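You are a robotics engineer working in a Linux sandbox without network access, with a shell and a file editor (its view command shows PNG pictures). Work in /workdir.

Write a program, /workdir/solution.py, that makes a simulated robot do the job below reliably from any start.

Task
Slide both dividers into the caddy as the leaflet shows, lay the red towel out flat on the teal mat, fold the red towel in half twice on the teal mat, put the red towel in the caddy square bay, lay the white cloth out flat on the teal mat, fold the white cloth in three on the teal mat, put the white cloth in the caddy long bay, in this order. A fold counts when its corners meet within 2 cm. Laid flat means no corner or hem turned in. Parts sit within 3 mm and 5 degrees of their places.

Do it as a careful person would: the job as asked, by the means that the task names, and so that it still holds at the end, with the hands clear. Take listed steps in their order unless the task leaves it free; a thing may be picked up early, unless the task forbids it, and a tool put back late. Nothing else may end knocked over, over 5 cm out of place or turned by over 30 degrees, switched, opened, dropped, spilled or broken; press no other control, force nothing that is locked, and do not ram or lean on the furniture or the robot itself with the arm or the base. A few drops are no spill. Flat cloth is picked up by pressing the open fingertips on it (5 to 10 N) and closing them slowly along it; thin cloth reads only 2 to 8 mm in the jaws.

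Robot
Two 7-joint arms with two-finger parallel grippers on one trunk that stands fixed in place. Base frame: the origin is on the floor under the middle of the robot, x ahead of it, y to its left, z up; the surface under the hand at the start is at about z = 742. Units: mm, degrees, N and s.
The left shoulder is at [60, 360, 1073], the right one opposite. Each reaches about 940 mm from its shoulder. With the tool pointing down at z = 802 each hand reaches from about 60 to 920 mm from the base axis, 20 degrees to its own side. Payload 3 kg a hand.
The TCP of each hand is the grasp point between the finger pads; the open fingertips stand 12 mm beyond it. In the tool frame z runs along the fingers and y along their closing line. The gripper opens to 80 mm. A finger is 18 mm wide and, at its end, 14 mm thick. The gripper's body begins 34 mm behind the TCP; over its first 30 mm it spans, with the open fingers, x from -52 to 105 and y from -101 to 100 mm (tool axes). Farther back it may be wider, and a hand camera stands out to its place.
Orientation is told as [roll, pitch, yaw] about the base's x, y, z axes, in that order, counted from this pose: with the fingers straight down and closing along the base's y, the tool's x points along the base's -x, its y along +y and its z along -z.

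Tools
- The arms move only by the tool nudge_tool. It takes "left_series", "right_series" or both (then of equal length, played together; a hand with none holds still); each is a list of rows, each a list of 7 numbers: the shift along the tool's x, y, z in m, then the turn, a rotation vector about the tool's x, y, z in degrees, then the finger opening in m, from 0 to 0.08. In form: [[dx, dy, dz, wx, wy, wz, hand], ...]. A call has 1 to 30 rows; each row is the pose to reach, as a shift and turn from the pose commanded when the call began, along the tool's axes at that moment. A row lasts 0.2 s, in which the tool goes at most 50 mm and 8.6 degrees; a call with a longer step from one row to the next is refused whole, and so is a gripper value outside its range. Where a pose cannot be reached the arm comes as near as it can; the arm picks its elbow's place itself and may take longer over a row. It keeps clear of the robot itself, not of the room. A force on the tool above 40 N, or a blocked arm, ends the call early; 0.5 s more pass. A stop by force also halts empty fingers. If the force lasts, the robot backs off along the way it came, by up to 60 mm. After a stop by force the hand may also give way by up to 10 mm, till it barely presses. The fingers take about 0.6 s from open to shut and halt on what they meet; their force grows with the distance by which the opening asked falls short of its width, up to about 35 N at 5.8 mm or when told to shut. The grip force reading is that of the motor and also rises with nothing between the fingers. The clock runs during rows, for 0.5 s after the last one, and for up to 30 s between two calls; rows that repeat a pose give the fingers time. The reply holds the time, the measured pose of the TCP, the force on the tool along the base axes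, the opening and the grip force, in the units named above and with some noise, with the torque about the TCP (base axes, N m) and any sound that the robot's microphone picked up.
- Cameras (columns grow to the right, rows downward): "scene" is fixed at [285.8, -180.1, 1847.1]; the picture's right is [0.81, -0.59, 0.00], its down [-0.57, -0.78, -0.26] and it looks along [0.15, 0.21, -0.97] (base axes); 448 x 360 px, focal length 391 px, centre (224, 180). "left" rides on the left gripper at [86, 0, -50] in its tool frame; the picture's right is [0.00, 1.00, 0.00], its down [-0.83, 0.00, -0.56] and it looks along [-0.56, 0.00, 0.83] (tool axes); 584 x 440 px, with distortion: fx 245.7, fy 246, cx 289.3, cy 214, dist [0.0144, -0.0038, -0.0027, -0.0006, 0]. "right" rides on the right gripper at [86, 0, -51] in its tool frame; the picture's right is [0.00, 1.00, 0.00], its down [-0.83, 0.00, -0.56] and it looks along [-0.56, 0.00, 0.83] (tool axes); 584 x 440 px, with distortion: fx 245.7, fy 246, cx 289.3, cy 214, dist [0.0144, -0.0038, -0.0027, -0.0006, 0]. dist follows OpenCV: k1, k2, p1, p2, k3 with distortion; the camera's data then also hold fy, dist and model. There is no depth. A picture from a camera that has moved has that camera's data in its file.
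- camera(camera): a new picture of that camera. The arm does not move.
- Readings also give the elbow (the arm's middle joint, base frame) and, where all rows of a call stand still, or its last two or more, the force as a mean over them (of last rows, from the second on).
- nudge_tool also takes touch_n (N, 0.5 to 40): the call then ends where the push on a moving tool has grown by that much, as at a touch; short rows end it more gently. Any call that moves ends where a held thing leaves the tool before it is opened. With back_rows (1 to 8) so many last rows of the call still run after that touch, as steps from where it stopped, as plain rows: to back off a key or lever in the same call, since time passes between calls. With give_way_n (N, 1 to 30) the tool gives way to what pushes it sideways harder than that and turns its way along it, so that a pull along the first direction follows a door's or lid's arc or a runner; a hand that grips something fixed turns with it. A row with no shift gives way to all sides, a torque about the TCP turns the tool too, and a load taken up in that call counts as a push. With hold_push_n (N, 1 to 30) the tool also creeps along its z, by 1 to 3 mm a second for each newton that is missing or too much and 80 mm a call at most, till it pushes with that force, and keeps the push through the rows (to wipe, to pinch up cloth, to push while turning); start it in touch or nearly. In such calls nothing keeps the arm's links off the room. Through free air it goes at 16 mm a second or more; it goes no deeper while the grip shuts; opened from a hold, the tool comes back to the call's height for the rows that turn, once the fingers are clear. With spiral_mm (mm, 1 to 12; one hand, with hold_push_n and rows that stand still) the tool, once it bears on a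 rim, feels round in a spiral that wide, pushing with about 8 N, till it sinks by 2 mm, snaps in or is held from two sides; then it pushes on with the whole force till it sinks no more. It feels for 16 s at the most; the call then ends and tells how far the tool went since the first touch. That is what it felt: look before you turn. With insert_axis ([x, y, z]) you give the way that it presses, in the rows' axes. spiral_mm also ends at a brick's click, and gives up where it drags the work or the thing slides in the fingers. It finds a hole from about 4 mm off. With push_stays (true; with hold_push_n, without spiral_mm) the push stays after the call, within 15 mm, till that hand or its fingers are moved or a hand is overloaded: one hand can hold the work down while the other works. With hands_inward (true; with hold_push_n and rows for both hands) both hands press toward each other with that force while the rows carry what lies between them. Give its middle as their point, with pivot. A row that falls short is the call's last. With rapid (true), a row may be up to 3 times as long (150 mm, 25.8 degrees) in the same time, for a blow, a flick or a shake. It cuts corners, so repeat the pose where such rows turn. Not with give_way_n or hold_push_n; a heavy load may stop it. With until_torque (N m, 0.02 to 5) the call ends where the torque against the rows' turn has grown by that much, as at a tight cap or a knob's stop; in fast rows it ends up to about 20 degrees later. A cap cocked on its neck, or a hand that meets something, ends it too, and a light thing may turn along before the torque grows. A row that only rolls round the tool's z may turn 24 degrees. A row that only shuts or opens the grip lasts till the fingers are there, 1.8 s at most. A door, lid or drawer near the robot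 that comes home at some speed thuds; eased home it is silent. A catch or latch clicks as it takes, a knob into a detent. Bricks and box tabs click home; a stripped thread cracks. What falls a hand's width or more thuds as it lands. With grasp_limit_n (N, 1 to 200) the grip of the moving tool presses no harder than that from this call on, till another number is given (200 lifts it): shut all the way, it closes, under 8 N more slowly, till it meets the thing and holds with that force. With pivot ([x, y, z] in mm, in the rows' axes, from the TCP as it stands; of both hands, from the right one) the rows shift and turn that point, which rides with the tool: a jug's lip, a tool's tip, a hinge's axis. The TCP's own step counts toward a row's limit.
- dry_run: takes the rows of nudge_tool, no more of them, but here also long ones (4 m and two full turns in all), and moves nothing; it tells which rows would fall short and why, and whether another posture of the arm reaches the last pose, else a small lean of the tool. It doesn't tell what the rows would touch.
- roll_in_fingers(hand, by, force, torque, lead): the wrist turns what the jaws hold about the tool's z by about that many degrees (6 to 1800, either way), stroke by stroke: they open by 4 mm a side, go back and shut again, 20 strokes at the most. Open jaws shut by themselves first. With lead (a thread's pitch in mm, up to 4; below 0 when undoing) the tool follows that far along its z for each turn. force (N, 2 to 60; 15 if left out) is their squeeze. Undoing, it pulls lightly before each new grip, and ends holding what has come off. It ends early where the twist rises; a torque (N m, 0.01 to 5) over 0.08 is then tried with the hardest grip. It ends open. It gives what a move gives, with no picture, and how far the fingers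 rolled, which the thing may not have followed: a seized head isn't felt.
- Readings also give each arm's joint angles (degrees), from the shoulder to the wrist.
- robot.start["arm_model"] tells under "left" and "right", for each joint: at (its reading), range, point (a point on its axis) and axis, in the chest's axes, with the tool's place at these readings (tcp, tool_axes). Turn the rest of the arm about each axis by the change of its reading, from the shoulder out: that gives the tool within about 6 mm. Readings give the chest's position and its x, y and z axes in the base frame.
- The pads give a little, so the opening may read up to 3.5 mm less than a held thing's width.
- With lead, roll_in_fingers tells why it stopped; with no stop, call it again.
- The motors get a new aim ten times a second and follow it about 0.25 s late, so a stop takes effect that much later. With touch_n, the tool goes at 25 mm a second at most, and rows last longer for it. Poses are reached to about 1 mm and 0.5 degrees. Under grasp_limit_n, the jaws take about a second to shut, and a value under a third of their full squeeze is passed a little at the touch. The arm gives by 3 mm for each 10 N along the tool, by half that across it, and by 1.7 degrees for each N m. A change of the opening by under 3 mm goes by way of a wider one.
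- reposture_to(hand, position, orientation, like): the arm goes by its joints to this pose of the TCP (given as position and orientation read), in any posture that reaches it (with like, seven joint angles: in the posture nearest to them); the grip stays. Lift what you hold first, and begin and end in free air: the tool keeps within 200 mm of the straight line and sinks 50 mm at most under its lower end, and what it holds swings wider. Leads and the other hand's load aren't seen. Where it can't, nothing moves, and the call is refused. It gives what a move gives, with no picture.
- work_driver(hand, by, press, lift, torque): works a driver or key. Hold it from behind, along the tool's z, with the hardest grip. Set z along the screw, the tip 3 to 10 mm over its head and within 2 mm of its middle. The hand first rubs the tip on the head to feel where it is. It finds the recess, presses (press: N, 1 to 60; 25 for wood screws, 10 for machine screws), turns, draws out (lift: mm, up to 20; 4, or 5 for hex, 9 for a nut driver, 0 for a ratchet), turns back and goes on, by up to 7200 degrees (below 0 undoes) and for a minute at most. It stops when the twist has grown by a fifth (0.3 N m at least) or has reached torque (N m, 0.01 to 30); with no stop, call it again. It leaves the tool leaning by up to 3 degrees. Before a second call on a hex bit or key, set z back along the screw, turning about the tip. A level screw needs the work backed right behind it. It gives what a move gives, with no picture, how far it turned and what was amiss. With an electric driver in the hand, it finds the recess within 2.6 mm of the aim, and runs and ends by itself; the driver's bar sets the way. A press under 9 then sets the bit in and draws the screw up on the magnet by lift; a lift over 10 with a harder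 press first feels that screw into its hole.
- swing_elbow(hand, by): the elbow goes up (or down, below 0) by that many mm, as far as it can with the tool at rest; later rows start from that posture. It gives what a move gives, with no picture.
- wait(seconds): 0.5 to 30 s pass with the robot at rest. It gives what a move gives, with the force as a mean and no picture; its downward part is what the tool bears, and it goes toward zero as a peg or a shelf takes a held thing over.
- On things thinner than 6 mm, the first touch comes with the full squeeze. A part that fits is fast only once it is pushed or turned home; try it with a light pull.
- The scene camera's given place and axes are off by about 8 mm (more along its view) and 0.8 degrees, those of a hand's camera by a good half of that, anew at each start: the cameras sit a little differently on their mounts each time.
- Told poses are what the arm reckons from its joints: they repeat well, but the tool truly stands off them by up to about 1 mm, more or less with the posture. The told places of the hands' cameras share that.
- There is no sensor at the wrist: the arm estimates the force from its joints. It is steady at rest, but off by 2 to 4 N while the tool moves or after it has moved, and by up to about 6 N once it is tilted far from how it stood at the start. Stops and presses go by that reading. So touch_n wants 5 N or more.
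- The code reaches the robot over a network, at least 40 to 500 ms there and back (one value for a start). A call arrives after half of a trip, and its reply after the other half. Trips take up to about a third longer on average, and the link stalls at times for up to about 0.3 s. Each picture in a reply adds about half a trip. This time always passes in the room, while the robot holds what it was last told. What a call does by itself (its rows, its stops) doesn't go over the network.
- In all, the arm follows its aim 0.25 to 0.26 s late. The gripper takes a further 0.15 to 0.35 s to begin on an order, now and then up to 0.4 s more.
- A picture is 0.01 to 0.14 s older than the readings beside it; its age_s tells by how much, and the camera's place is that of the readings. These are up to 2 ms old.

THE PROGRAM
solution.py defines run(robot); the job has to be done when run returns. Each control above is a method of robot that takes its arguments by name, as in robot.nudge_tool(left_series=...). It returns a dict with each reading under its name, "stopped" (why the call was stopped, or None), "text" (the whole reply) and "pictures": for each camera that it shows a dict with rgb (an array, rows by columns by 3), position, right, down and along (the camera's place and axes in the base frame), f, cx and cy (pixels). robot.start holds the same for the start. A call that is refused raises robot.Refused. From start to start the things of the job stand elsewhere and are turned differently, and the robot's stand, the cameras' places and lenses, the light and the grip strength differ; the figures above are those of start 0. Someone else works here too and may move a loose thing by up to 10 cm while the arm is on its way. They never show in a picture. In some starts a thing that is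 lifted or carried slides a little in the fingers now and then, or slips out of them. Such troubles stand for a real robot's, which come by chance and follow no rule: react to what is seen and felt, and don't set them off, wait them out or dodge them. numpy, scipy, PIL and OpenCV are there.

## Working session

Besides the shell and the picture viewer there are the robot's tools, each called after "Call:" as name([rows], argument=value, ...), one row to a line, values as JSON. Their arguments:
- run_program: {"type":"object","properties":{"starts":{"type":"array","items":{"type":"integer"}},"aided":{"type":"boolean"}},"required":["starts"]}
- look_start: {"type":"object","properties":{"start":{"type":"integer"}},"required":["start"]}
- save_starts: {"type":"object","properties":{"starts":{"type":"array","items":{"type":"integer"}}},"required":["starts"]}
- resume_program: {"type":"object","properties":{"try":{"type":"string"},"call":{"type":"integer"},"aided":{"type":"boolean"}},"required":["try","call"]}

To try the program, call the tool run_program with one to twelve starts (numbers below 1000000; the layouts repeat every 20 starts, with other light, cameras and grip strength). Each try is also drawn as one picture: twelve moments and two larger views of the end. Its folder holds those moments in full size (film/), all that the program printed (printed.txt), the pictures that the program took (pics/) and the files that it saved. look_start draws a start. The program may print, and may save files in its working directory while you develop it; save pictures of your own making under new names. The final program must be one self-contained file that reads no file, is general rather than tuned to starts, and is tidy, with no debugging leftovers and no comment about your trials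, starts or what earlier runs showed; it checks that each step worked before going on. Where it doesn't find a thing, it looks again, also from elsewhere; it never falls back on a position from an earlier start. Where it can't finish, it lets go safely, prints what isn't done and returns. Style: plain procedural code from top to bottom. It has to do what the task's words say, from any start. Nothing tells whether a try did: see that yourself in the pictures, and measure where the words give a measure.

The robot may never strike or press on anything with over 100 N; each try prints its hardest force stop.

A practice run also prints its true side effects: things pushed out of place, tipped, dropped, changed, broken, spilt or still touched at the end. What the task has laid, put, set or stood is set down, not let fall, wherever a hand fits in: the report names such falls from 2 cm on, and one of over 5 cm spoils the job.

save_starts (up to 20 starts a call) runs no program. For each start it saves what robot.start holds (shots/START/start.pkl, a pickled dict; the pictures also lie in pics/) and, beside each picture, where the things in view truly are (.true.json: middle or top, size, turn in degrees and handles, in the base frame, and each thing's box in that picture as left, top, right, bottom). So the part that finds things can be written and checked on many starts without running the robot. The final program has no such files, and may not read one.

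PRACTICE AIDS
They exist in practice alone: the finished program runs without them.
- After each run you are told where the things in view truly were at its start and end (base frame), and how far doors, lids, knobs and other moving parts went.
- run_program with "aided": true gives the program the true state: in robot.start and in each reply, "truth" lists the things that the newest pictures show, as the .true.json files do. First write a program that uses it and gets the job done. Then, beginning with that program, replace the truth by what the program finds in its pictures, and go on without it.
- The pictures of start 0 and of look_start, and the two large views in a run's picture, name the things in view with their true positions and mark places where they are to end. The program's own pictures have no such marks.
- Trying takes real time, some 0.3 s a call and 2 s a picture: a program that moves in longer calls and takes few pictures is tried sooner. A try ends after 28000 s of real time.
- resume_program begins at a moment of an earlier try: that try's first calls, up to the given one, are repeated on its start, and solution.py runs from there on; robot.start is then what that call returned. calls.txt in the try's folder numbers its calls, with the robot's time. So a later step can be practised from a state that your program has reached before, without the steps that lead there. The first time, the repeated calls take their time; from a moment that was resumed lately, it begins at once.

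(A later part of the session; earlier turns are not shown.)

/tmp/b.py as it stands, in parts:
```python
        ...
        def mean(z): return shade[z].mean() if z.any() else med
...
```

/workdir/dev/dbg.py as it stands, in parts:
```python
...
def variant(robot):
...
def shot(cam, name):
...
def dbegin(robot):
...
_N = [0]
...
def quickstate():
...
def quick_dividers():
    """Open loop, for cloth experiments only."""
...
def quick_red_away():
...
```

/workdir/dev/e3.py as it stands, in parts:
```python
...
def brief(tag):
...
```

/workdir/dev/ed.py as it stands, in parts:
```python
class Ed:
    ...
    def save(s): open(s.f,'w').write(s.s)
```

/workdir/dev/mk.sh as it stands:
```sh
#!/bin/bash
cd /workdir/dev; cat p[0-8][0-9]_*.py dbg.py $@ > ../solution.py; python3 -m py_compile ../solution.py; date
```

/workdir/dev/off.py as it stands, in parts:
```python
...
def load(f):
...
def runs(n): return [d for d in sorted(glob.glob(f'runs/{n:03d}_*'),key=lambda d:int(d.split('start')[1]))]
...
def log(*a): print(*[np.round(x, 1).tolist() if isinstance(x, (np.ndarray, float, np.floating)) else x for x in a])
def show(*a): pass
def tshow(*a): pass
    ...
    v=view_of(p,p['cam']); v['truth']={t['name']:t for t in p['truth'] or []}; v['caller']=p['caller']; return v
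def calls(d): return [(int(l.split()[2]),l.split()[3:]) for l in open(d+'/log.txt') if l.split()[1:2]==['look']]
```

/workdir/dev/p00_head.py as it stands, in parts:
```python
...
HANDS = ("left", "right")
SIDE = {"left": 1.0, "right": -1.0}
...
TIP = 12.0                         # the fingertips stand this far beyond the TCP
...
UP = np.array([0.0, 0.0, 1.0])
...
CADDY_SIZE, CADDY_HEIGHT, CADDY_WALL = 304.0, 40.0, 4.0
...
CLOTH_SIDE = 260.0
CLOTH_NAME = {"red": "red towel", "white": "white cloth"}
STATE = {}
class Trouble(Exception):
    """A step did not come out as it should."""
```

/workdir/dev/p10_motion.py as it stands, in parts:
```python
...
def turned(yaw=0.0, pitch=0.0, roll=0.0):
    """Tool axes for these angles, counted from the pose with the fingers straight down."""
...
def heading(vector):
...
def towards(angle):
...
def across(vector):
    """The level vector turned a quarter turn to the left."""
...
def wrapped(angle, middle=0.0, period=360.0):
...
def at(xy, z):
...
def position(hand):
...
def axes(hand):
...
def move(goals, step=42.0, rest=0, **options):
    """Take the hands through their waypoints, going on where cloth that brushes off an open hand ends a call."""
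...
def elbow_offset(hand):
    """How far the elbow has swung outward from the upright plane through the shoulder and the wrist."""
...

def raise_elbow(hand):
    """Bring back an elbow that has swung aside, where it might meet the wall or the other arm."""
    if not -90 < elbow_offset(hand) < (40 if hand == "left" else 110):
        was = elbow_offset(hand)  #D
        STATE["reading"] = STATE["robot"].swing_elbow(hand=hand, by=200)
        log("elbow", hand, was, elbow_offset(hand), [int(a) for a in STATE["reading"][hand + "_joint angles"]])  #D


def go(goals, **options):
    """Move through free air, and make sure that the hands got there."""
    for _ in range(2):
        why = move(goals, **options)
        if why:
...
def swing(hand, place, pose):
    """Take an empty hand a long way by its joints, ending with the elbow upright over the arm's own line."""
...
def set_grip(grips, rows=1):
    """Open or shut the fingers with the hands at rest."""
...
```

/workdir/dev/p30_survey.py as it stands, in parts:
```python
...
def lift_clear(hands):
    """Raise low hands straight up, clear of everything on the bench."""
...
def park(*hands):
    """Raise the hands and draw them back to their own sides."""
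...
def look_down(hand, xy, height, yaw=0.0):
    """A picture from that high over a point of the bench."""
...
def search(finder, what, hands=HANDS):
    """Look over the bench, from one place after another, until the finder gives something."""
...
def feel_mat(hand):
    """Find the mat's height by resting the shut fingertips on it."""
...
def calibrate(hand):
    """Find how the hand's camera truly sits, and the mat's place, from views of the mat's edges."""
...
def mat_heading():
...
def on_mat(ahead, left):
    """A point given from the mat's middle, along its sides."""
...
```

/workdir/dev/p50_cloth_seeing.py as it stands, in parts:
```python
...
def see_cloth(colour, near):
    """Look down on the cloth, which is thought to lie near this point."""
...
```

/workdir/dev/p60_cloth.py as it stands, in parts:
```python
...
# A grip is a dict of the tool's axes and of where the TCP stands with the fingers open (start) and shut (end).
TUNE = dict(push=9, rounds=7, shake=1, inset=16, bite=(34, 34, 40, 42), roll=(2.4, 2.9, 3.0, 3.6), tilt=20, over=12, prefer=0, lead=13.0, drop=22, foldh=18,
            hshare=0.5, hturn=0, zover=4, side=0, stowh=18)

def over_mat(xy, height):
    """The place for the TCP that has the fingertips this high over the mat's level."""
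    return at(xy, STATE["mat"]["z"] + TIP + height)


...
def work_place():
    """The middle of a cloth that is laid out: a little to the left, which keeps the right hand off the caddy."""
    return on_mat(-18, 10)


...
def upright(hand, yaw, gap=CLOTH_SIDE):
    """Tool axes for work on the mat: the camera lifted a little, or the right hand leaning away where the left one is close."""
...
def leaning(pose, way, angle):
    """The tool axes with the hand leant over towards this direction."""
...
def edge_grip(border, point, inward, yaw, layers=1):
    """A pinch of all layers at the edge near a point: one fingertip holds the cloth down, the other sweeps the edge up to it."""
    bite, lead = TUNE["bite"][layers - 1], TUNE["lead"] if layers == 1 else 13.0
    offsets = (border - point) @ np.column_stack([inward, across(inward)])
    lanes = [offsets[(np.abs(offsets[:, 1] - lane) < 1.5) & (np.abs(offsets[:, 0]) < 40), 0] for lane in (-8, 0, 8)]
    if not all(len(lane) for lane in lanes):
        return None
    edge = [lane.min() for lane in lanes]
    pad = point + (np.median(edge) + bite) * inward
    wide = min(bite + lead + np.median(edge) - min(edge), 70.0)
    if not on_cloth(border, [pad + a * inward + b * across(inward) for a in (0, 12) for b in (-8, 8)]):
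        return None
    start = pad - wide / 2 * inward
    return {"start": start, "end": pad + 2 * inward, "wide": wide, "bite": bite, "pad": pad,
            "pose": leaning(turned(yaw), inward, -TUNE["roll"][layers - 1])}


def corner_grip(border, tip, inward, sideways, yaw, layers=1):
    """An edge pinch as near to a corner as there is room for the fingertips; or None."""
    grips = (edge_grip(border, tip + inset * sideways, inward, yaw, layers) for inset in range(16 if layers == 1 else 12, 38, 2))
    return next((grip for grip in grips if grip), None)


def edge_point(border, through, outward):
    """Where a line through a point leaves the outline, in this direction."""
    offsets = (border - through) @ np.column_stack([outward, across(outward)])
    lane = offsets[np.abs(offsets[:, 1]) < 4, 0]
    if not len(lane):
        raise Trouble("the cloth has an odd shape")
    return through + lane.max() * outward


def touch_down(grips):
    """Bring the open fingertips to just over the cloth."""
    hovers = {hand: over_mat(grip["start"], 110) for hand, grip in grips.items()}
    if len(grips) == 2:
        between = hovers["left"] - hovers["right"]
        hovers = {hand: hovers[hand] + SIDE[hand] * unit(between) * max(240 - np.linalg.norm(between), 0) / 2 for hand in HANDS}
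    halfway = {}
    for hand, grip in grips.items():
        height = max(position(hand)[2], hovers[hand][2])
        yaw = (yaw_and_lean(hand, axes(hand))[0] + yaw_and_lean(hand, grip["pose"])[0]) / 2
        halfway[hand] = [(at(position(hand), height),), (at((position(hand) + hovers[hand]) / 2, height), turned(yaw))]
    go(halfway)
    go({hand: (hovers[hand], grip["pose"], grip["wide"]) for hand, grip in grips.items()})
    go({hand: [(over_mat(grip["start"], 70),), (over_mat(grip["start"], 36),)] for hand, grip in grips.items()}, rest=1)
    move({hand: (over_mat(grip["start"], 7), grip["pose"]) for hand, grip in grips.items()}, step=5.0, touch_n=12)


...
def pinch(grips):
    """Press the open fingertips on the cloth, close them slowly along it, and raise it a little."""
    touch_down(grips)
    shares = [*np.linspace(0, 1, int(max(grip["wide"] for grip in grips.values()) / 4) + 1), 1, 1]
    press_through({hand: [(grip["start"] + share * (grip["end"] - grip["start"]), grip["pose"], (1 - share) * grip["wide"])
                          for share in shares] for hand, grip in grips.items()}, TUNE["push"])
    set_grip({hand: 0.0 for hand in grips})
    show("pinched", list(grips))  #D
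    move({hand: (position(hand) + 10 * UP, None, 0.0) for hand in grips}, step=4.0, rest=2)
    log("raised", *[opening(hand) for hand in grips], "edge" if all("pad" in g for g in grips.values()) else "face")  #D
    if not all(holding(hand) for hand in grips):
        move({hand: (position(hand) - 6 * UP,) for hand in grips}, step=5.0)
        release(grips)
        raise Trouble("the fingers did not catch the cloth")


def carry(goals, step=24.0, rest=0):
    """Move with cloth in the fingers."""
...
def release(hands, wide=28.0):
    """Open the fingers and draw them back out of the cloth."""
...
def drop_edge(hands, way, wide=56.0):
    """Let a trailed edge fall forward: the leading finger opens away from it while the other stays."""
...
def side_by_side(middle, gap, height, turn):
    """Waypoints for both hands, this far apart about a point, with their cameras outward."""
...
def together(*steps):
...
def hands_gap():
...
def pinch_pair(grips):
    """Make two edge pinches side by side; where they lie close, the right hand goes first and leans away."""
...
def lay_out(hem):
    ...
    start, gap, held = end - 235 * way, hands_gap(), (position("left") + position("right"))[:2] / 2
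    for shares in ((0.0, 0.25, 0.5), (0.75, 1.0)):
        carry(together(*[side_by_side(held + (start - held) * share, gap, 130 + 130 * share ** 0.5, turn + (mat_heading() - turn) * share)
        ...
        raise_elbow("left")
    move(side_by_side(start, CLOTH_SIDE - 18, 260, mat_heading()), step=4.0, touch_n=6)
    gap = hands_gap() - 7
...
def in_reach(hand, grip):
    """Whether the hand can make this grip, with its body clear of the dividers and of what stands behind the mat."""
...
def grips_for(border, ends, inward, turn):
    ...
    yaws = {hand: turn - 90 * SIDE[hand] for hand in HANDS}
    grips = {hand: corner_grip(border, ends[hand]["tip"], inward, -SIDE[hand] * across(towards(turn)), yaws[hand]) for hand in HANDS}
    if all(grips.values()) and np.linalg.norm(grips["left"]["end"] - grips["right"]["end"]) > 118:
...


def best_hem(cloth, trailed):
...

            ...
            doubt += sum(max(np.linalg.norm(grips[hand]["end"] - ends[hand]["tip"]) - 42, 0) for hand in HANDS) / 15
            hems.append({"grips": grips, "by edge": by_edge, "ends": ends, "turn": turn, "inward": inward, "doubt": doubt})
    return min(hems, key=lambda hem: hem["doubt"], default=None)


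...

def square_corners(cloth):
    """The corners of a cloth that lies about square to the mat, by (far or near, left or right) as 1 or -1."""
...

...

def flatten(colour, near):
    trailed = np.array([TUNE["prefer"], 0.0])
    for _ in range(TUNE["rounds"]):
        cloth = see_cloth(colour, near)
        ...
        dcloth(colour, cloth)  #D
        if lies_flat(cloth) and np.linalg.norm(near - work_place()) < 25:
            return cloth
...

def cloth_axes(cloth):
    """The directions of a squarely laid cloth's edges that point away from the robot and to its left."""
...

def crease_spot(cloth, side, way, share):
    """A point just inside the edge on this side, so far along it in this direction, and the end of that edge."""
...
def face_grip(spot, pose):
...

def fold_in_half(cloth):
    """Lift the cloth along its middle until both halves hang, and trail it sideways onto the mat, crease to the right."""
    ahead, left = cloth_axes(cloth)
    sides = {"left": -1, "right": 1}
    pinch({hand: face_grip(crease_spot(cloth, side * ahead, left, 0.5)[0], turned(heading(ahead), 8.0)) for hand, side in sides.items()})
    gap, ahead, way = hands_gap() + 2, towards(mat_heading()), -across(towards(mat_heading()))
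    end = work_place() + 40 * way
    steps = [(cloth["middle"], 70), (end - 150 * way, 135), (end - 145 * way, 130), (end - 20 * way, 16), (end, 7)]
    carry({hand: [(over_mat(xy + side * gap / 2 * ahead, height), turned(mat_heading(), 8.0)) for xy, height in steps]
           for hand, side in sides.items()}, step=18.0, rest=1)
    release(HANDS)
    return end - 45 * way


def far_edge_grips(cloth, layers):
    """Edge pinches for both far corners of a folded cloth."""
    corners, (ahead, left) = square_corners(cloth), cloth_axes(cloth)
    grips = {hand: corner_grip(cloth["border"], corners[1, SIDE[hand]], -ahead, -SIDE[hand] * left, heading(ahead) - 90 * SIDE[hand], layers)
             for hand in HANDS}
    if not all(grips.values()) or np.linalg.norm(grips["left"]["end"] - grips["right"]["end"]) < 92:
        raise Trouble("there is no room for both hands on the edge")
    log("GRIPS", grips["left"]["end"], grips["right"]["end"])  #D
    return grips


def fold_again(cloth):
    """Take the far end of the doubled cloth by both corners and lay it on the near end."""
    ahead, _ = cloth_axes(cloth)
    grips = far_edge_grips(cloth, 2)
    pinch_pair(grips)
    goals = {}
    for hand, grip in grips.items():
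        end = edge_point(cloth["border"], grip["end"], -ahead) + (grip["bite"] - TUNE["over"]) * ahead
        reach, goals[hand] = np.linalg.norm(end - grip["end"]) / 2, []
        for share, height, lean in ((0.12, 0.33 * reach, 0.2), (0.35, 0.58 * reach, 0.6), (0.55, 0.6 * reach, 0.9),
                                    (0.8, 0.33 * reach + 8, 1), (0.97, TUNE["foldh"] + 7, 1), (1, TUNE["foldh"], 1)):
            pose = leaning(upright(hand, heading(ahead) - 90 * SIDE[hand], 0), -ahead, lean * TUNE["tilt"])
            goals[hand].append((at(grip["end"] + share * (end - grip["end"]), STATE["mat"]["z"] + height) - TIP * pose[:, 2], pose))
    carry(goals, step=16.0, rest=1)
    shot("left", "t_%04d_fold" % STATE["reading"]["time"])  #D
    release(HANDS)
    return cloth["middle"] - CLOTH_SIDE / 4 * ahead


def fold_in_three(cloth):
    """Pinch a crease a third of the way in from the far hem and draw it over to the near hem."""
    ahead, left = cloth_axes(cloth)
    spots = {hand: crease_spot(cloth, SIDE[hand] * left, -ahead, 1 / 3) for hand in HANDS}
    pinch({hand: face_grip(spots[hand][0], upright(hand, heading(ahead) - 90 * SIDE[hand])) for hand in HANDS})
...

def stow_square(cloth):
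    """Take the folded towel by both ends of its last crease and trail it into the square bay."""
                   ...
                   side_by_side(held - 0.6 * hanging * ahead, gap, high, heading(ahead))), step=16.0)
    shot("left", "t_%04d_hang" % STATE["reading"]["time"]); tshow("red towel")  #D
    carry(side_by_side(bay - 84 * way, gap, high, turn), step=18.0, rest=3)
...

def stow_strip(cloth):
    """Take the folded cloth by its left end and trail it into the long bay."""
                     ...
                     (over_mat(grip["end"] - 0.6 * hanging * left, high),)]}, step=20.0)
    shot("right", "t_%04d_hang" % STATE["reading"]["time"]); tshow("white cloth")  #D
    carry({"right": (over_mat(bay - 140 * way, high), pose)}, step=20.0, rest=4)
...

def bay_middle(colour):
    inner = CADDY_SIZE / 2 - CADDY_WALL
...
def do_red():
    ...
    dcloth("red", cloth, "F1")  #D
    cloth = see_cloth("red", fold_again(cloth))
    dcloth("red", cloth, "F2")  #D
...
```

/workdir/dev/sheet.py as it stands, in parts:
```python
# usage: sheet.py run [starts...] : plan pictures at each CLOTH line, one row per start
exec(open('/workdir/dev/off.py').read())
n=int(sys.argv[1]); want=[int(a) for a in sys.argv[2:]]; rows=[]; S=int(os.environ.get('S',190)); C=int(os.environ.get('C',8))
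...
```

View /workdir/v/b.png

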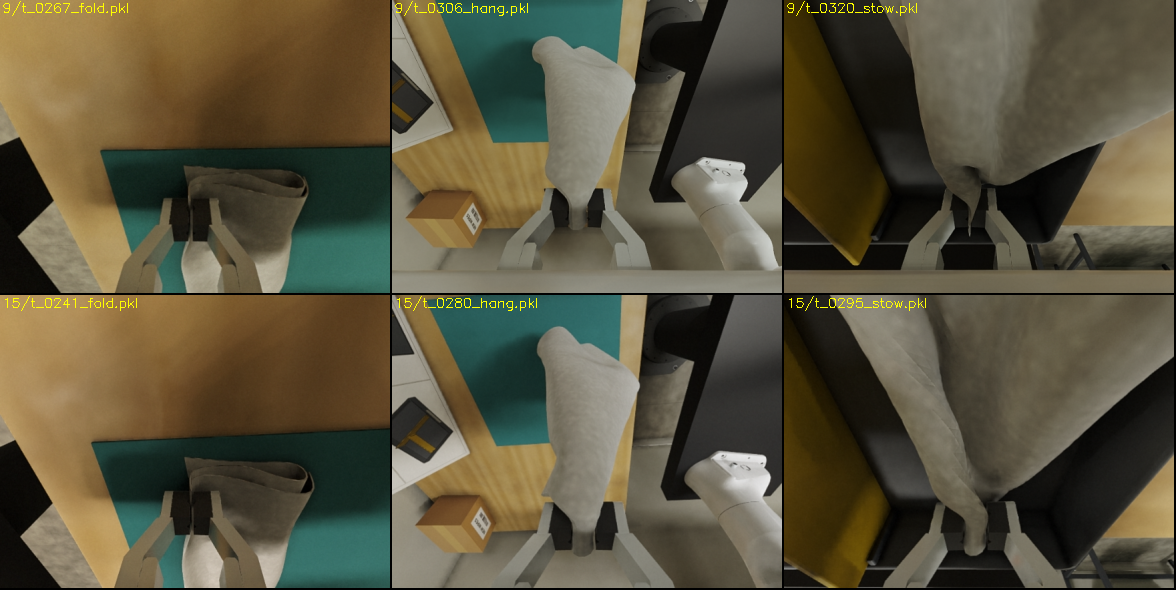

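```bash
cd /workdir/dev; cp p60_cloth.py old_p60_f.txt; cat ed.py; cat > /tmp/p.py <<'E'
exec(open('/workdir/dev/ed.py').read())
e=Ed('/workdir/dev/p60_cloth.py')
s=open('/workdir/dev/p60_cloth.py').read()
def sub(a,b):
    global s
    assert s.count(a)==1,(s.count(a),a); s=s.replace(a,b)
def span(a,b,new):
    global s
    i=s.index(a); j=s.index(b,i); s=s[:i]+new+s[j:]
span('TUNE = dict(','def over_mat','''TUNE = dict(push=9, rounds=7, shake=1, bite=(34, 34, 54, 48), roll=(2.4, 2.9, 2.0, 3.0), tilt=20, over=2, prefer=0, drop=40, foldh=18,
            hshare=0.45, hturn=-4, zover=4, stowh=22, fall=0, zshare=1 / 3, shots=0)
SLANT = 45.0                       # the doubled towel lies at this angle, so that the hands can stand side by side for both folds


''')
sub('return on_mat(-18, 10)','return on_mat(-18, 16)')
sub('''bite, lead = TUNE["bite"][layers - 1], TUNE["lead"] if layers == 1 else 13.0''','''bite, lead = TUNE["bite"][layers - 1], 13.0''')
sub('min(edge), 70.0)','min(edge), 78.0)')
span('def corner_grip','def edge_point','''def corner_grip(hand, border, tip, inward, turn, layers=1):
    """An edge pinch as near to a corner as there is room for the fingertips and, if it can be, for the hand; or None."""
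    sideways = -SIDE[hand] * across(towards(turn))
    grips = [grip for inset in range(16 if layers == 1 else 12, 40, 2)
             if (grip := edge_grip(border, tip + inset * sideways, inward, turn - 90 * SIDE[hand], layers))]
    return max(grips, key=lambda grip: in_reach(hand, grip), default=None)


''')
sub('corner_grip(border, ends[hand]["tip"], inward, -SIDE[hand] * across(towards(turn)), yaws[hand])','corner_grip(hand, border, ends[hand]["tip"], inward, turn)')
sub('''    show("pinched", list(grips))  #D
''','''    show("pinched", list(grips))  #D
    if TUNE["shots"]: [shot(h, "t_%04d_%s0" % (STATE["reading"]["time"], h[0])) for h in grips]  #D
''')
sub('''            hems.append({"grips"''','''            doubt += 2.5 * (cloth["area"] > 0.7 * CLOTH_SIDE ** 2 and inward @ towards(mat_heading()) > 0)
            hems.append({"grips"''')
span('def square_corners','def flatten','''def cloth_axes(cloth, slant=0.0):
    """The directions of a squarely laid cloth's edges that point away from the robot and to its left."""
    ahead = towards(wrapped(cloth["angle"], mat_heading() + slant, 90))
    return ahead, across(ahead)


def square_corners(cloth, slant=0.0):
    """The corners of a squarely laid cloth, by (far or near, left or right) as 1 or -1."""
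    ahead, left = cloth_axes(cloth, slant)
    return {(a, b): cloth["border"][np.argmax(cloth["border"] @ (a * ahead + b * left))] for a in (1, -1) for b in (1, -1)}


def lies_flat(cloth, slack):
    corners = square_corners(cloth)
    sides = [np.linalg.norm(corners[a, b] - corners[b, -a]) for a, b in corners]
    log("sides", np.array(sides), cloth["area"])  #D
    return min(sides) > CLOTH_SIDE - 20 - 3 * slack and cloth["gap"] < 22 and cloth["area"] > (0.915 - 0.01 * slack) * CLOTH_SIDE ** 2


''')
sub('for _ in range(TUNE["rounds"]):','for done in range(TUNE["rounds"]):')
sub('lies_flat(cloth) and','lies_flat(cloth, max(done - 3, 0)) and')
span('def cloth_axes(cloth):','def crease_spot','')
span('def fold_in_half','def fold_in_three','''def fold_in_half(cloth):
    """Lift the cloth along its middle until both halves hang, and trail it slantwise onto the mat."""
    ahead, left = cloth_axes(cloth)
    pinch({hand: face_grip(crease_spot(cloth, SIDE[hand] * left, ahead, 0.5)[0], upright(hand, heading(ahead) - 90 * SIDE[hand]))
           for hand in HANDS})
    gap, turn = hands_gap() + 2, mat_heading() + SLANT - 90
    way = towards(turn)
    end = work_place() + 64 * way
    carry(together(side_by_side(cloth["middle"], gap, 80, heading(ahead)), side_by_side(cloth["middle"] - 30 * ahead, gap, 140, heading(ahead)),
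                   side_by_side(end - 150 * way, gap, 140, turn)), step=18.0, rest=1)
    carry(together(*[side_by_side(end - back * way, gap, height, turn) for back, height in ((145, 130), (20, 16), (0, 7))]), step=18.0, rest=1)
    release(HANDS)
    return work_place()


def far_edge_grips(cloth, slant, layers):
    """Edge pinches for both far corners of a folded cloth."""
    corners, (ahead, _) = square_corners(cloth, slant), cloth_axes(cloth, slant)
    grips = {hand: corner_grip(hand, cloth["border"], corners[1, SIDE[hand]], -ahead, heading(ahead), layers) for hand in HANDS}
    if not all(grips.values()) or np.linalg.norm(grips["left"]["end"] - grips["right"]["end"]) < 92:
        raise Trouble("there is no room for both hands on the edge")
    log("GRIPS", grips["left"]["end"], grips["right"]["end"], np.linalg.norm(grips["left"]["end"] - grips["right"]["end"]))  #D
    return grips


def fold_again(cloth):
    """Take the far end of the doubled cloth by both corners and lay it on the near end."""
    ahead, _ = cloth_axes(cloth, SLANT)
    grips = far_edge_grips(cloth, SLANT, 2)
    pinch_pair(grips)
    goals = {}
    for hand, grip in grips.items():
        end = edge_point(cloth["border"], grip["end"], -ahead) + (grip["bite"] - TUNE["over"]) * ahead
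        reach, goals[hand] = np.linalg.norm(end - grip["end"]) / 2, []
        for share, height, lean in ((0.12, 0.33 * reach, 0.2), (0.35, 0.58 * reach, 0.6), (0.55, 0.6 * reach, 0.9),
                                    (0.8, max(0.33 * reach + 8, TUNE["foldh"] + 8), 1), (0.97, TUNE["foldh"] + 4, 1), (1, TUNE["foldh"], 1)):
            pose = leaning(upright(hand, heading(ahead) - 90 * SIDE[hand], 0), -ahead, lean * TUNE["tilt"])
            goals[hand].append((at(grip["end"] + share * (end - grip["end"]), STATE["mat"]["z"] + height) - TIP * pose[:, 2], pose))
    carry(goals, step=16.0, rest=1)
    [shot(h, "t_%04d_%s2" % (STATE["reading"]["time"], h[0])) for h in HANDS]  #D
    if TUNE["fall"]:
        drop_edge(HANDS, -ahead)
    release(HANDS, 56.0 if TUNE["fall"] else 28.0)
    return cloth["middle"] - CLOTH_SIDE / 4 * ahead


''')
sub('-ahead, 1 / 3)','-ahead, TUNE["zshare"])')
sub('''    shot("left", "t_%04d_fold" % STATE["reading"]["time"])  #D
    release(HANDS)
    return cloth["middle"] - CLOTH_SIDE / 3 * ahead''','''    release(HANDS)
    return cloth["middle"] - CLOTH_SIDE / 3 * ahead''')
span('def stow_square','def bay_middle','''def lift_folded(cloth, slant, layers):
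    """Take the folded cloth by both ends of its far crease and lift it clear; returns the hands' gap and how long it hangs."""
    ahead, _ = cloth_axes(cloth, slant)
    grips = far_edge_grips(cloth, slant, layers)
    pinch_pair(grips)
    held, gap = (grips["left"]["end"] + grips["right"]["end"]) / 2, hands_gap()
    hanging = np.linalg.norm(edge_point(cloth["border"], held, -ahead) - held)
    carry(together(side_by_side(held - 0.25 * hanging * ahead, gap, 0.6 * hanging, heading(ahead)),
                   side_by_side(held - 0.6 * hanging * ahead, gap, hanging + CADDY_HEIGHT + 35, heading(ahead))), step=16.0)
    [shot(h, "t_%04d_%s1" % (STATE["reading"]["time"], h[0])) for h in HANDS]; tshow("red towel" if layers == 4 else "white cloth", "hang")  #D
    return gap, hanging


def stow_square(cloth):
    """Take the folded towel by both ends of its last crease and trail it into the square bay."""
    gap, hanging = lift_folded(cloth, SLANT, 4)
    turn = wrapped(STATE["caddy"]["angle"], 0, 90)
    way, bay = towards(turn), bay_middle("red")
    end = bay + (hanging - TUNE["bite"][3]) / 2 * way
    carry(side_by_side(bay - 80 * way, gap, hanging + CADDY_HEIGHT + 35, turn), step=18.0, rest=3)
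    carry(together(side_by_side(bay - 76 * way, gap, hanging + 10, turn), side_by_side(end - 10 * way, gap, 42, turn),
                   side_by_side(end + 4 * way, gap, TUNE["stowh"] + 8, turn), side_by_side(end, gap, TUNE["stowh"] + 2, turn)), step=12.0, rest=1)
    [shot(h, "t_%04d_%s2" % (STATE["reading"]["time"], h[0])) for h in HANDS]  #D
    drop_edge(HANDS, way, 44.0)
    move({hand: (position(hand) + 90 * UP,) for hand in HANDS}, step=16.0)


def leant_apart(middle, gap, height, turn, share):
    """Waypoints for the hands one behind the other, the left wrist leaning to the left and the right one to the right."""
    poses = {hand: leaning(turned(turn - 90 * SIDE[hand]), towards(turn), share * lean) for hand, lean in (("left", 14), ("right", -12))}
    return {hand: (at(middle + SIDE[hand] * gap / 2 * across(towards(turn)), STATE["mat"]["z"] + height) - TIP * pose[:, 2], pose)
            for hand, pose in poses.items()}


def stow_strip(cloth):
    """Take the folded cloth by both ends and set it into the long bay, with the right elbow out of the left arm's way."""
    gap, hanging = lift_folded(cloth, 0, 3)
    turn = wrapped(STATE["caddy"]["angle"], 0, 180) + 90
    way, bay, high = towards(turn), bay_middle("white"), hanging + CADDY_HEIGHT + 40
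    halfway = leant_apart(STATE["caddy"]["middle"] + 65 * way - 20 * towards(turn - 90), gap, high, turn - 55, 0.4)
    carry(halfway, step=18.0)
    STATE["reading"] = STATE["robot"].swing_elbow(hand="right", by=-60)
    nearly = leant_apart(bay + 50 * way, gap, high, turn - 30, 0.6)
    carry(together(nearly, leant_apart(bay, gap, high, turn - 10, 0.8), leant_apart(bay - 28 * way, gap, high, turn, 1.0)), step=18.0, rest=2)
    end = bay + ((hanging - TUNE["bite"][2]) / 2 + 4) * way
    carry(together(leant_apart(bay - 28 * way, gap, hanging + 12, turn, 1.0), leant_apart(end + 6 * way, gap, TUNE["stowh"] + 8, turn, 0.8),
                   leant_apart(end, gap, TUNE["stowh"] + 2, turn, 0.8)), step=10.0, rest=1)
    show("stow"); [shot(h, "t_%04d_%s2" % (STATE["reading"]["time"], h[0])) for h in HANDS]  #D
    drop_edge(HANDS, way, 44.0)
    move({hand: (position(hand) + 80 * UP,) for hand in HANDS}, step=16.0)
    move({"left": [nearly["left"], halfway["left"]]})


''')
sub('''    cloth = see_cloth("red", fold_again(cloth))''','''    TUNE["shots"] = 1  #D
    cloth = see_cloth("red", fold_again(cloth))''')
sub('''    stow_strip(cloth)''','''    TUNE["shots"] = 1  #D
    stow_strip(cloth)''')
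open('/workdir/dev/p60_cloth.py','w').write(s)
E
python3 /tmp/p.py; cat > e23.py <<'E'
def run(robot):
    dbegin(robot); v=variant(robot)
    V={0:('red',dict()), 2:('red',dict(tilt=0,foldh=30,fall=1,over=-1,bite=(34,34,54,54))), 4:('red',dict(tilt=20,foldh=32,fall=1,over=-2)),
       6:('red',dict(tilt=0,foldh=42,fall=1,over=-5,stowh=30)), 10:('red',dict(tilt=20,foldh=26,over=0,bite=(34,38,54,54),stowh=30)),
       12:('red',dict(tilt=10,foldh=36,fall=1,over=-3,bite=(34,38,54,44))), 14:('red',dict(tilt=0,foldh=22,fall=1,over=1)),
       5:('white',dict()), 9:('white',dict(bite=(34,34,48,48),zshare=0.345,stowh=28)), 11:('white',dict(bite=(34,34,60,48),zshare=0.345,drop=34)),
       13:('white',dict(zshare=0.355,stowh=30)), 15:('white',dict(zshare=0.345,drop=34,roll=(2.4,2.9,2.8,3.0)))}
    col,var=V[v]
    TUNE.update(prefer=1.0*(col=='red'), rounds=6, drop=24 if col=='red' else 40); TUNE.update(var)
    log('VAR',col,var)
    try:
        quickstate()
        try: quick_dividers()
        except Trouble as t: log('DIV',t); set_grip({'left':40.0})
        feel_mat('left'); calibrate('left')
        if col=='white': quick_red_away()
        (do_red if col=='red' else do_white)()
        park('left'); look_down('right',bay_middle(col),300); log('CLOTH',_N[0],'END',bay_middle(col)); tshow(CLOTH_NAME[col])
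    except Trouble as t:
        print('FAILED',t); log('FAILED',t); show()
E
cat > brief.py <<'E'
# usage: brief.py run : one compact line per event
exec(open('/workdir/dev/off.py').read())
import ast
def corners(l): return np.array(ast.literal_eval(l[l.index('[[',):l.index(']]')+2]),float)
for d in runs(int(sys.argv[1])):
    s=d.split('start')[1]
    if sys.argv[2:] and s not in sys.argv[2:]: continue
    L=[l.strip().split(' ',1)[1].strip() for l in open(d+'/log.txt') if l.startswith('[')]; out=[]; tag=''
    for l in L:
        w=l.split()
        if not w: continue
        if w[0]=='VAR': out.append(l[4:].replace("'","").replace(' ',''))
        elif w[0]=='CLOTH':
            tag=w[2] if w[2] in('F1','F2','END') else ''
            m=re.search(r'\] (\S+) LxW (\S+) (\S+) gap (\S+) area% (\S+)',l)
            if m: ang=float(m[1]); size=f"{float(m[2]):.0f}x{float(m[3]):.0f}g{float(m[4]):.0f}a{float(m[5]):.0f}"
            else: size=''; ang=0.0
        elif '[[' in l and ('red towel' in l or 'white cloth' in l) and w[0]!='hang':
            c=corners(l); op=re.search(r'open (\d+)',l)[1]; red='red' in l
            if not tag: out.append(f"[{size} {op}%]")
            elif red:
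                D=np.linalg.norm(c[:,None]-c[None],axis=2); D2=np.linalg.norm(c[:,None,:2]-c[None,:,:2],axis=2)
                if tag=='F1': out.append(f"\n   F1 {size} miss {np.sort((D+np.eye(4)*999).min(1))[[0,3]].round().astype(int)} flat{np.sort((D2+np.eye(4)*999).min(1))[[0,3]].round().astype(int)}")
                else:
                    a=towards(45 if tag=='F2' else 0); q=np.column_stack([(c-c[c[:,2].argmin()])[:,:2]@np.column_stack([a,across(a)]),c[:,2]-742]).astype(int)
                    out.append(f"\n   {tag} {size} max {D.max():.0f}/{D2.max():.0f} {q.tolist()} top {l.split()[-1]}".replace(', ',','))
            else:
                a=towards(wrapped(ang,0,90) if tag=='F1' else 90); q=lambda i,j:[int(v) for v in (*((c[j]-c[i])[:2]@np.column_stack([a,across(a)])),c[j,2]-c[i,2])]
                out.append(f"\n   {tag} {size} L{q(0,3)} R{q(1,2)} top {l.split()[-1]}".replace(', ',',')+(f" at{c.mean(0)[:2].astype(int)}" if tag=='END' else ''))
        elif w[0] in('LAY','FETCH','DRAW','UNFOLD'): out.append(w[0])
        elif w[0]=='JOLT': out.append('j')
        elif w[0]=='raised': out.append('('+' '.join(w[1:-1])+')')
        elif w[0]=='STOP' and 'changed by as much' not in l: out.append('STOP:'+l[16:80])
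        elif w[0] in('TROUBLE','FAILED','REFUSED','DIV','NOT','CHECK'): out.append(l[:80])
    print(s,' '.join(out))
E
./mk.sh e23.py; python3 undefined.py; cd ..; python3 dev/brief.py 24 10 7 13
```

```text
class Ed:
    def __init__(s,f): s.f='/workdir/dev/'+f; s.s=open(s.f).read()
    def sub(s,a,b):
        assert s.s.count(a)==1,(s.s.count(a),a); s.s=s.s.replace(a,b)
    def span(s,a,b,new):
        assert s.s.count(a)==1,(s.s.count(a),a); i=s.s.index(a); j=s.s.index(b,i) if b else len(s.s); s.s=s.s[:i]+new+s.s[j:]
    def save(s): open(s.f,'w').write(s.s)
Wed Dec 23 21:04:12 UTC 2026
TUNE missing set() unused {'inset'}
7 (5.2) [177x165g51a32 36%] FETCH (2.0) [194x184g56a39 43%] LAY (1.7) (2.0) [258x254g19a87 89%] LAY j j j j (2.0 2.3) [270x258g22a90 95%] LAY (2.0 2.3) [262x254g16a92 94%] (2.0 2.0) 
   F1 268x100g20a34 L[76,-9,15] R[70,3,5] top 761.0 (3.2) 
   F1 268x100g20a34 L[64,-18,32] R[43,-52,7] top 1073.0 
   END  L[67,-3,27] R[61,7,6] top 772.0 at[ 515 -378]
10 [157x153g24a28 31%] LAY (3.1 4.4) STOP:row 2 (left hand): the arm was blocked; the commanded pose is no TROUBLE stopped in row 2 (left hand): the arm was blocked; the commanded pose is STOP:row 4 (left hand): the arm was blocked (upper arm on something o STOP:row 4 (left hand): the arm was blocked; the commanded pose is no [186x154g59a30 32%] LAY (2.7) (4.2) [255x177g87a42 45%] LAY (2.5 2.7) [256x255g22a87 94%] LAY j j j j j (2.1 2.1) [264x259g13a93 98%] (2.7 2.9) 
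   F1 274x136g13a49 miss [ 8 25] flat[ 4 12] (2.1) (2.3) 
   F2 147x137g21a27 max 29/29 [[2,5,8],[0,0,1],[-11,0,10],[-25,-1,11]] top 763.0 (3.1) (1.3)
13 (7.4) [176x165g51a32 36%] FETCH (1.8) [188x183g61a37 41%] LAY (2.1) (2.3) [258x254g12a88 95%] LAY j j j j (1.8 1.6) [259x254g16a90 95%] (2.3 2.1) 
   F1 261x96g20a33 L[78,-8,2] R[65,-13,19] top 762.0 (3.0) 
   F1 261x96g20a33 L[21,7,48] R[91,-6,22] top 1063.0 
   END  L[64,8,17] R[3,-18,23] top 772.0 at[ 512 -351]Traceback (most recent call last):
  File "/tmp/p.py", line 2, in <module>
    e=Ed('/workdir/dev/p60_cloth.py')
  File "<string>", line 2, in __init__
FileNotFoundError: [Errno 2] No such file or directory: '/workdir/dev//workdir/dev/p60_cloth.py'
```

```bash
cd /workdir/dev; sed -i '1,2d' /tmp/p.py; python3 /tmp/p.py; ./mk.sh e23.py; python3 undefined.py; cd ..; cat /tmp/j.py; grep -n -B8 -A6 "blocked" runs/024_start10/log.txt | head -24 | cut -c1-220; grep -h elbow runs/024_*/log.txt | cut -c1-80 | head -40
```

```text
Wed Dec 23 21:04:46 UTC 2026
TUNE missing set() unused set()
import pickle,glob,sys
for d in sys.argv[1:]:
  for f in sorted(glob.glob(d+'/v0*.pkl'))[4:]:
    r=pickle.load(open(f,'rb'))['read']
    print(f[-8:-4],int(r['time']),*[f"{h[0]} {[int(x) for x in r[h+'_position']]} j{[int(x) for x in r[h+'_joint angles']]} e{[int(x) for x in r[h+'_elbow']]}" for h in ('left','right')])
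11-[82|102] calibrated left [-2.6, 3.8, -1.3, -0.1, -0.1, -0.1, 525.5, 39.6, -0.0, 341.3, 321.3, 741.7]
12-[86|107] look 5 left look_down see_cloth
13-[86|107] CLOTH 5  [448.3, 310.5] -3.8 LxW 156.9 153.4 gap 23.6 area% 28.2
14-[86|107]  red towel [[382, 377, 753], [386, 242, 742], [508, 230, 749], [533, 359, 741]] open 31.0 top 790.0
15-[86|107] sides [131.6, 119.8, 148.2, 131.0] 19082.1
16-[86|107] LAY [417.3, 365.7] [423.2, 258.5] 2.6 8.0 False
17-[108|186] pinched l: [417.6, 365.4, 755.6] [0.1, 0.1, -87.4] F[-2.1, -0.4, 3.4] w3.1 g3.8 r: [422.7, 258.9, 756.0] [0.4, -12.9, 92.3] F[-1.3, -1.8, 8.1] w4.4 g31.1 
18-[110|198] raised 3.1 4.4 face
19:[116|238] STOP stopped in row 2 (left hand): the arm was blocked; the commanded pose is now the measured one
20:[116|238] TROUBLE stopped in row 2 (left hand): the arm was blocked; the commanded pose is now the measured one
21:[116|238]  l: [529.3, 254.5, 975.9] [-0.1, 0.2, -88.6] F[1.8, -0.2, -1.5] w3.1 g2.8 r: [531.6, 145.1, 976.1] [0.0, -12.7, 91.4] F[-0.4, -0.6, -0.9] w4.2 g31.4 stopped in row 2 (left hand): the arm was blocked; the com
22:[125|309] STOP stopped in row 4 (left hand): the arm was blocked (upper arm on something outside); the commanded pose is now the measur
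23:[131|325] swung left [87, -35, -82, 141, -44, 49, -40] stopped (left hand): the arm was blocked; the commanded pose is now the measured one
24:[133|328] STOP stopped in row 4 (left hand): the arm was blocked; the commanded pose is now the measured one
25-[136|331] swung right [-8, -28, -9, 155, -5, 52, -43] 
26-[139|334] swung left [11, -2, -6, 122, 1, 79, 5] 
27-[140|338] look 6 left look_down see_cloth
28-[143|341] look 7 left look_down see_cloth
29-[143|342] CLOTH 7  [546.0, 189.2] -67.3 LxW 185.8 154.5 gap 58.9 area% 29.6
30-[143|342]  red towel [[491, 271, 742], [518, 123, 743], [529, 82, 750], [518, 265, 741]] open 32.0 top 800.0
[44|56] elbow left 40.5 19.2 [44, 56, 9, 63, -9, 60, -35]
[90|109] elbow left 48.1 48.2 [19, -25, -19, 146, -10, 57, -36]
[128|270] elbow left 163.3 56.8 [163, -19, -138, 106, -15, 59, -59]
left_elbow: [140.0, 301.0, 1384.1]
[325|740] elbow left 129.9 54.0 [-5, 13, 45, 140, -7, 36, 46]
[328|743] elbow left 71.5 36.3 [14, 15, 25, 139, -2, 32, 42]
[330|746] elbow left 48.2 48.2 [17, 23, 21, 137, -8, 27, 45]
[112|198] elbow left 128.4 30.1 [-110, 6, 123, 138, -7, 45, -69]
[116|215] elbow left 106.4 68.4 [-21, 21, 46, 106, -17, 59, -57]
left_elbow: [139.1, 302.1, 1384.8]
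[40|49] elbow left 40.6 18.4 [44, 56, 9, 63, -9, 60, -35]
[116|211] elbow left 125.5 26.2 [-112, 5, 125, 137, -6, 45, -70]
[120|228] elbow left 107.5 91.6 [-28, 25, 56, 105, -24, 61, -53]
[164|353] elbow left 46.4 46.4 [6, 28, 16, 128, -16, 27, -71]
left_elbow: [141.1, 300.0, 1384.1]
[37|45] elbow left 44.8 31.6 [39, 58, 16, 61, -16, 61, -33]
[104|187] elbow left 106.0 44.0 [-98, 8, 112, 137, -11, 46, -67]
[108|203] elbow left 107.4 70.0 [-20, 22, 46, 105, -18, 60, -57]
[149|316] elbow left 43.2 43.3 [5, 27, 15, 129, -15, 27, -71]
[310|665] elbow left 65.1 35.4 [4, 28, 16, 113, -10, 42, -66]
[313|668] elbow left 41.8 41.8 [7, 37, 13, 110, -13, 35, -63]
[366|770] elbow left 41.5 41.3 [9, 28, 12, 126, -26, 31, -48]
```

```bash
cd /workdir; sed -n 40,62p runs/024_start10/calls.txt | cut -c1-260; python3 - <<'E'
import pickle,numpy as np
s=pickle.load(open('/workdir/shots/0/start.pkl','rb'))
m=s['arm_model']['left']
print(m)
E
```

```text
40 88.9 s nudge_tool
41 91.8 s nudge_tool
42 93.6 s nudge_tool
43 95.8 s nudge_tool
44 106.7 s nudge_tool
45 107.7 s nudge_tool
46 109.7 s nudge_tool
47 112.9 s nudge_tool
48 116.5 s nudge_tool
49 123.3 s nudge_tool
50 124.9 s nudge_tool
51 126.6 s nudge_tool
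52 128.0 s nudge_tool
53 130.9 s reposture_to
54 133.2 s nudge_tool
55 136.0 s reposture_to
56 139.0 s reposture_to
57 140.4 s nudge_tool
58 140.7 s camera
59 143.0 s nudge_tool
60 143.3 s camera
61 146.3 s reposture_to
62 148.8 s nudge_tool
{'at': [-6.13, -28.72, 1.39, 148.84, 0.78, 59.94, -5.29], 'range': [[-164.0, 164.0], [-99.0, 99.0], [-164.0, 164.0], [6.0, 174.0], [-164.0, 164.0], [-33.0, 179.0], [-209.0, 119.0]], 'point': [[60.0, 360.0, 0.0], [60.0, 360.0, 0.0], [-91.0, 343.8, 277.1], [-18.9, 349.5, 316.8], [353.2, 382.9, 195.4], [353.2, 382.9, 195.4], [440.7, 391.0, 88.3]], 'axis': [[0.0, 0.0, -1.0], [-0.1067, 0.9943, 0.0], [0.4778, 0.0513, -0.877], [-0.0855, 0.9963, 0.0117], [-0.8613, -0.0798, 0.5018], [-0.0924, 0.9957, -0.0002], [0.001, 0.0002, 1.0]], 'slides': [False, False, False, False, False, False, False], 'tcp': [440.6, 391.0, -11.7], 'tool_axes': [[-1.0, -0.0001, 0.001], [-0.0001, 1.0, -0.0002], [-0.001, -0.0002, -1.0]]}
```

```bash
cd /workdir/dev; cat > /tmp/p.py <<'E'
exec(open('/workdir/dev/ed.py').read())
e=Ed('p10_motion.py')
e.span('def raise_elbow','def go(','''def raise_elbow(hand):
    """Bring back an elbow that has swung aside, where it might meet the wall or the other arm."""
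    if abs(STATE["reading"][hand + "_joint angles"][2]) > 30 and position(hand)[2] > STATE["mat"]["z"] + 110:
        log("elbow", hand, elbow_offset(hand), [int(a) for a in STATE["reading"][hand + "_joint angles"]])  #D
        swing(hand, position(hand), axes(hand))
    if abs(elbow_offset(hand)) > (70 if hand == "left" else 110):
        was = elbow_offset(hand)  #D
        STATE["reading"] = STATE["robot"].swing_elbow(hand=hand, by=200)
        log("elbow!", hand, was, elbow_offset(hand), [int(a) for a in STATE["reading"][hand + "_joint angles"]])  #D


''')
e.save()
e=Ed('p60_cloth.py')
e.span('    halfway = {}\n','    go({hand: (hovers[hand], grip["pose"], grip["wide"])','''    lift_clear(grips)
    for hand, grip in grips.items():
        swing(hand, hovers[hand] + 60 * UP, grip["pose"])
''')
e.span('    for shares in ((0.0, 0.25, 0.5)','    move(side_by_side(start, CLOTH_SIDE - 18','''    for shares in ((0.0, 0.2), (0.4,), (0.6,), (0.8, 1.0)):
        carry(together(*[side_by_side(held + (start - held) * share, gap, 130 + 130 * share ** 0.5, turn + (mat_heading() - turn) * share)
                         for share in shares]), step=30.0)
        raise_elbow("left")
''')
e.save()
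E
python3 /tmp/p.py; ./mk.sh e23.py; python3 undefined.py
```

```text
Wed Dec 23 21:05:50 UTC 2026
TUNE missing set() unused set()
```

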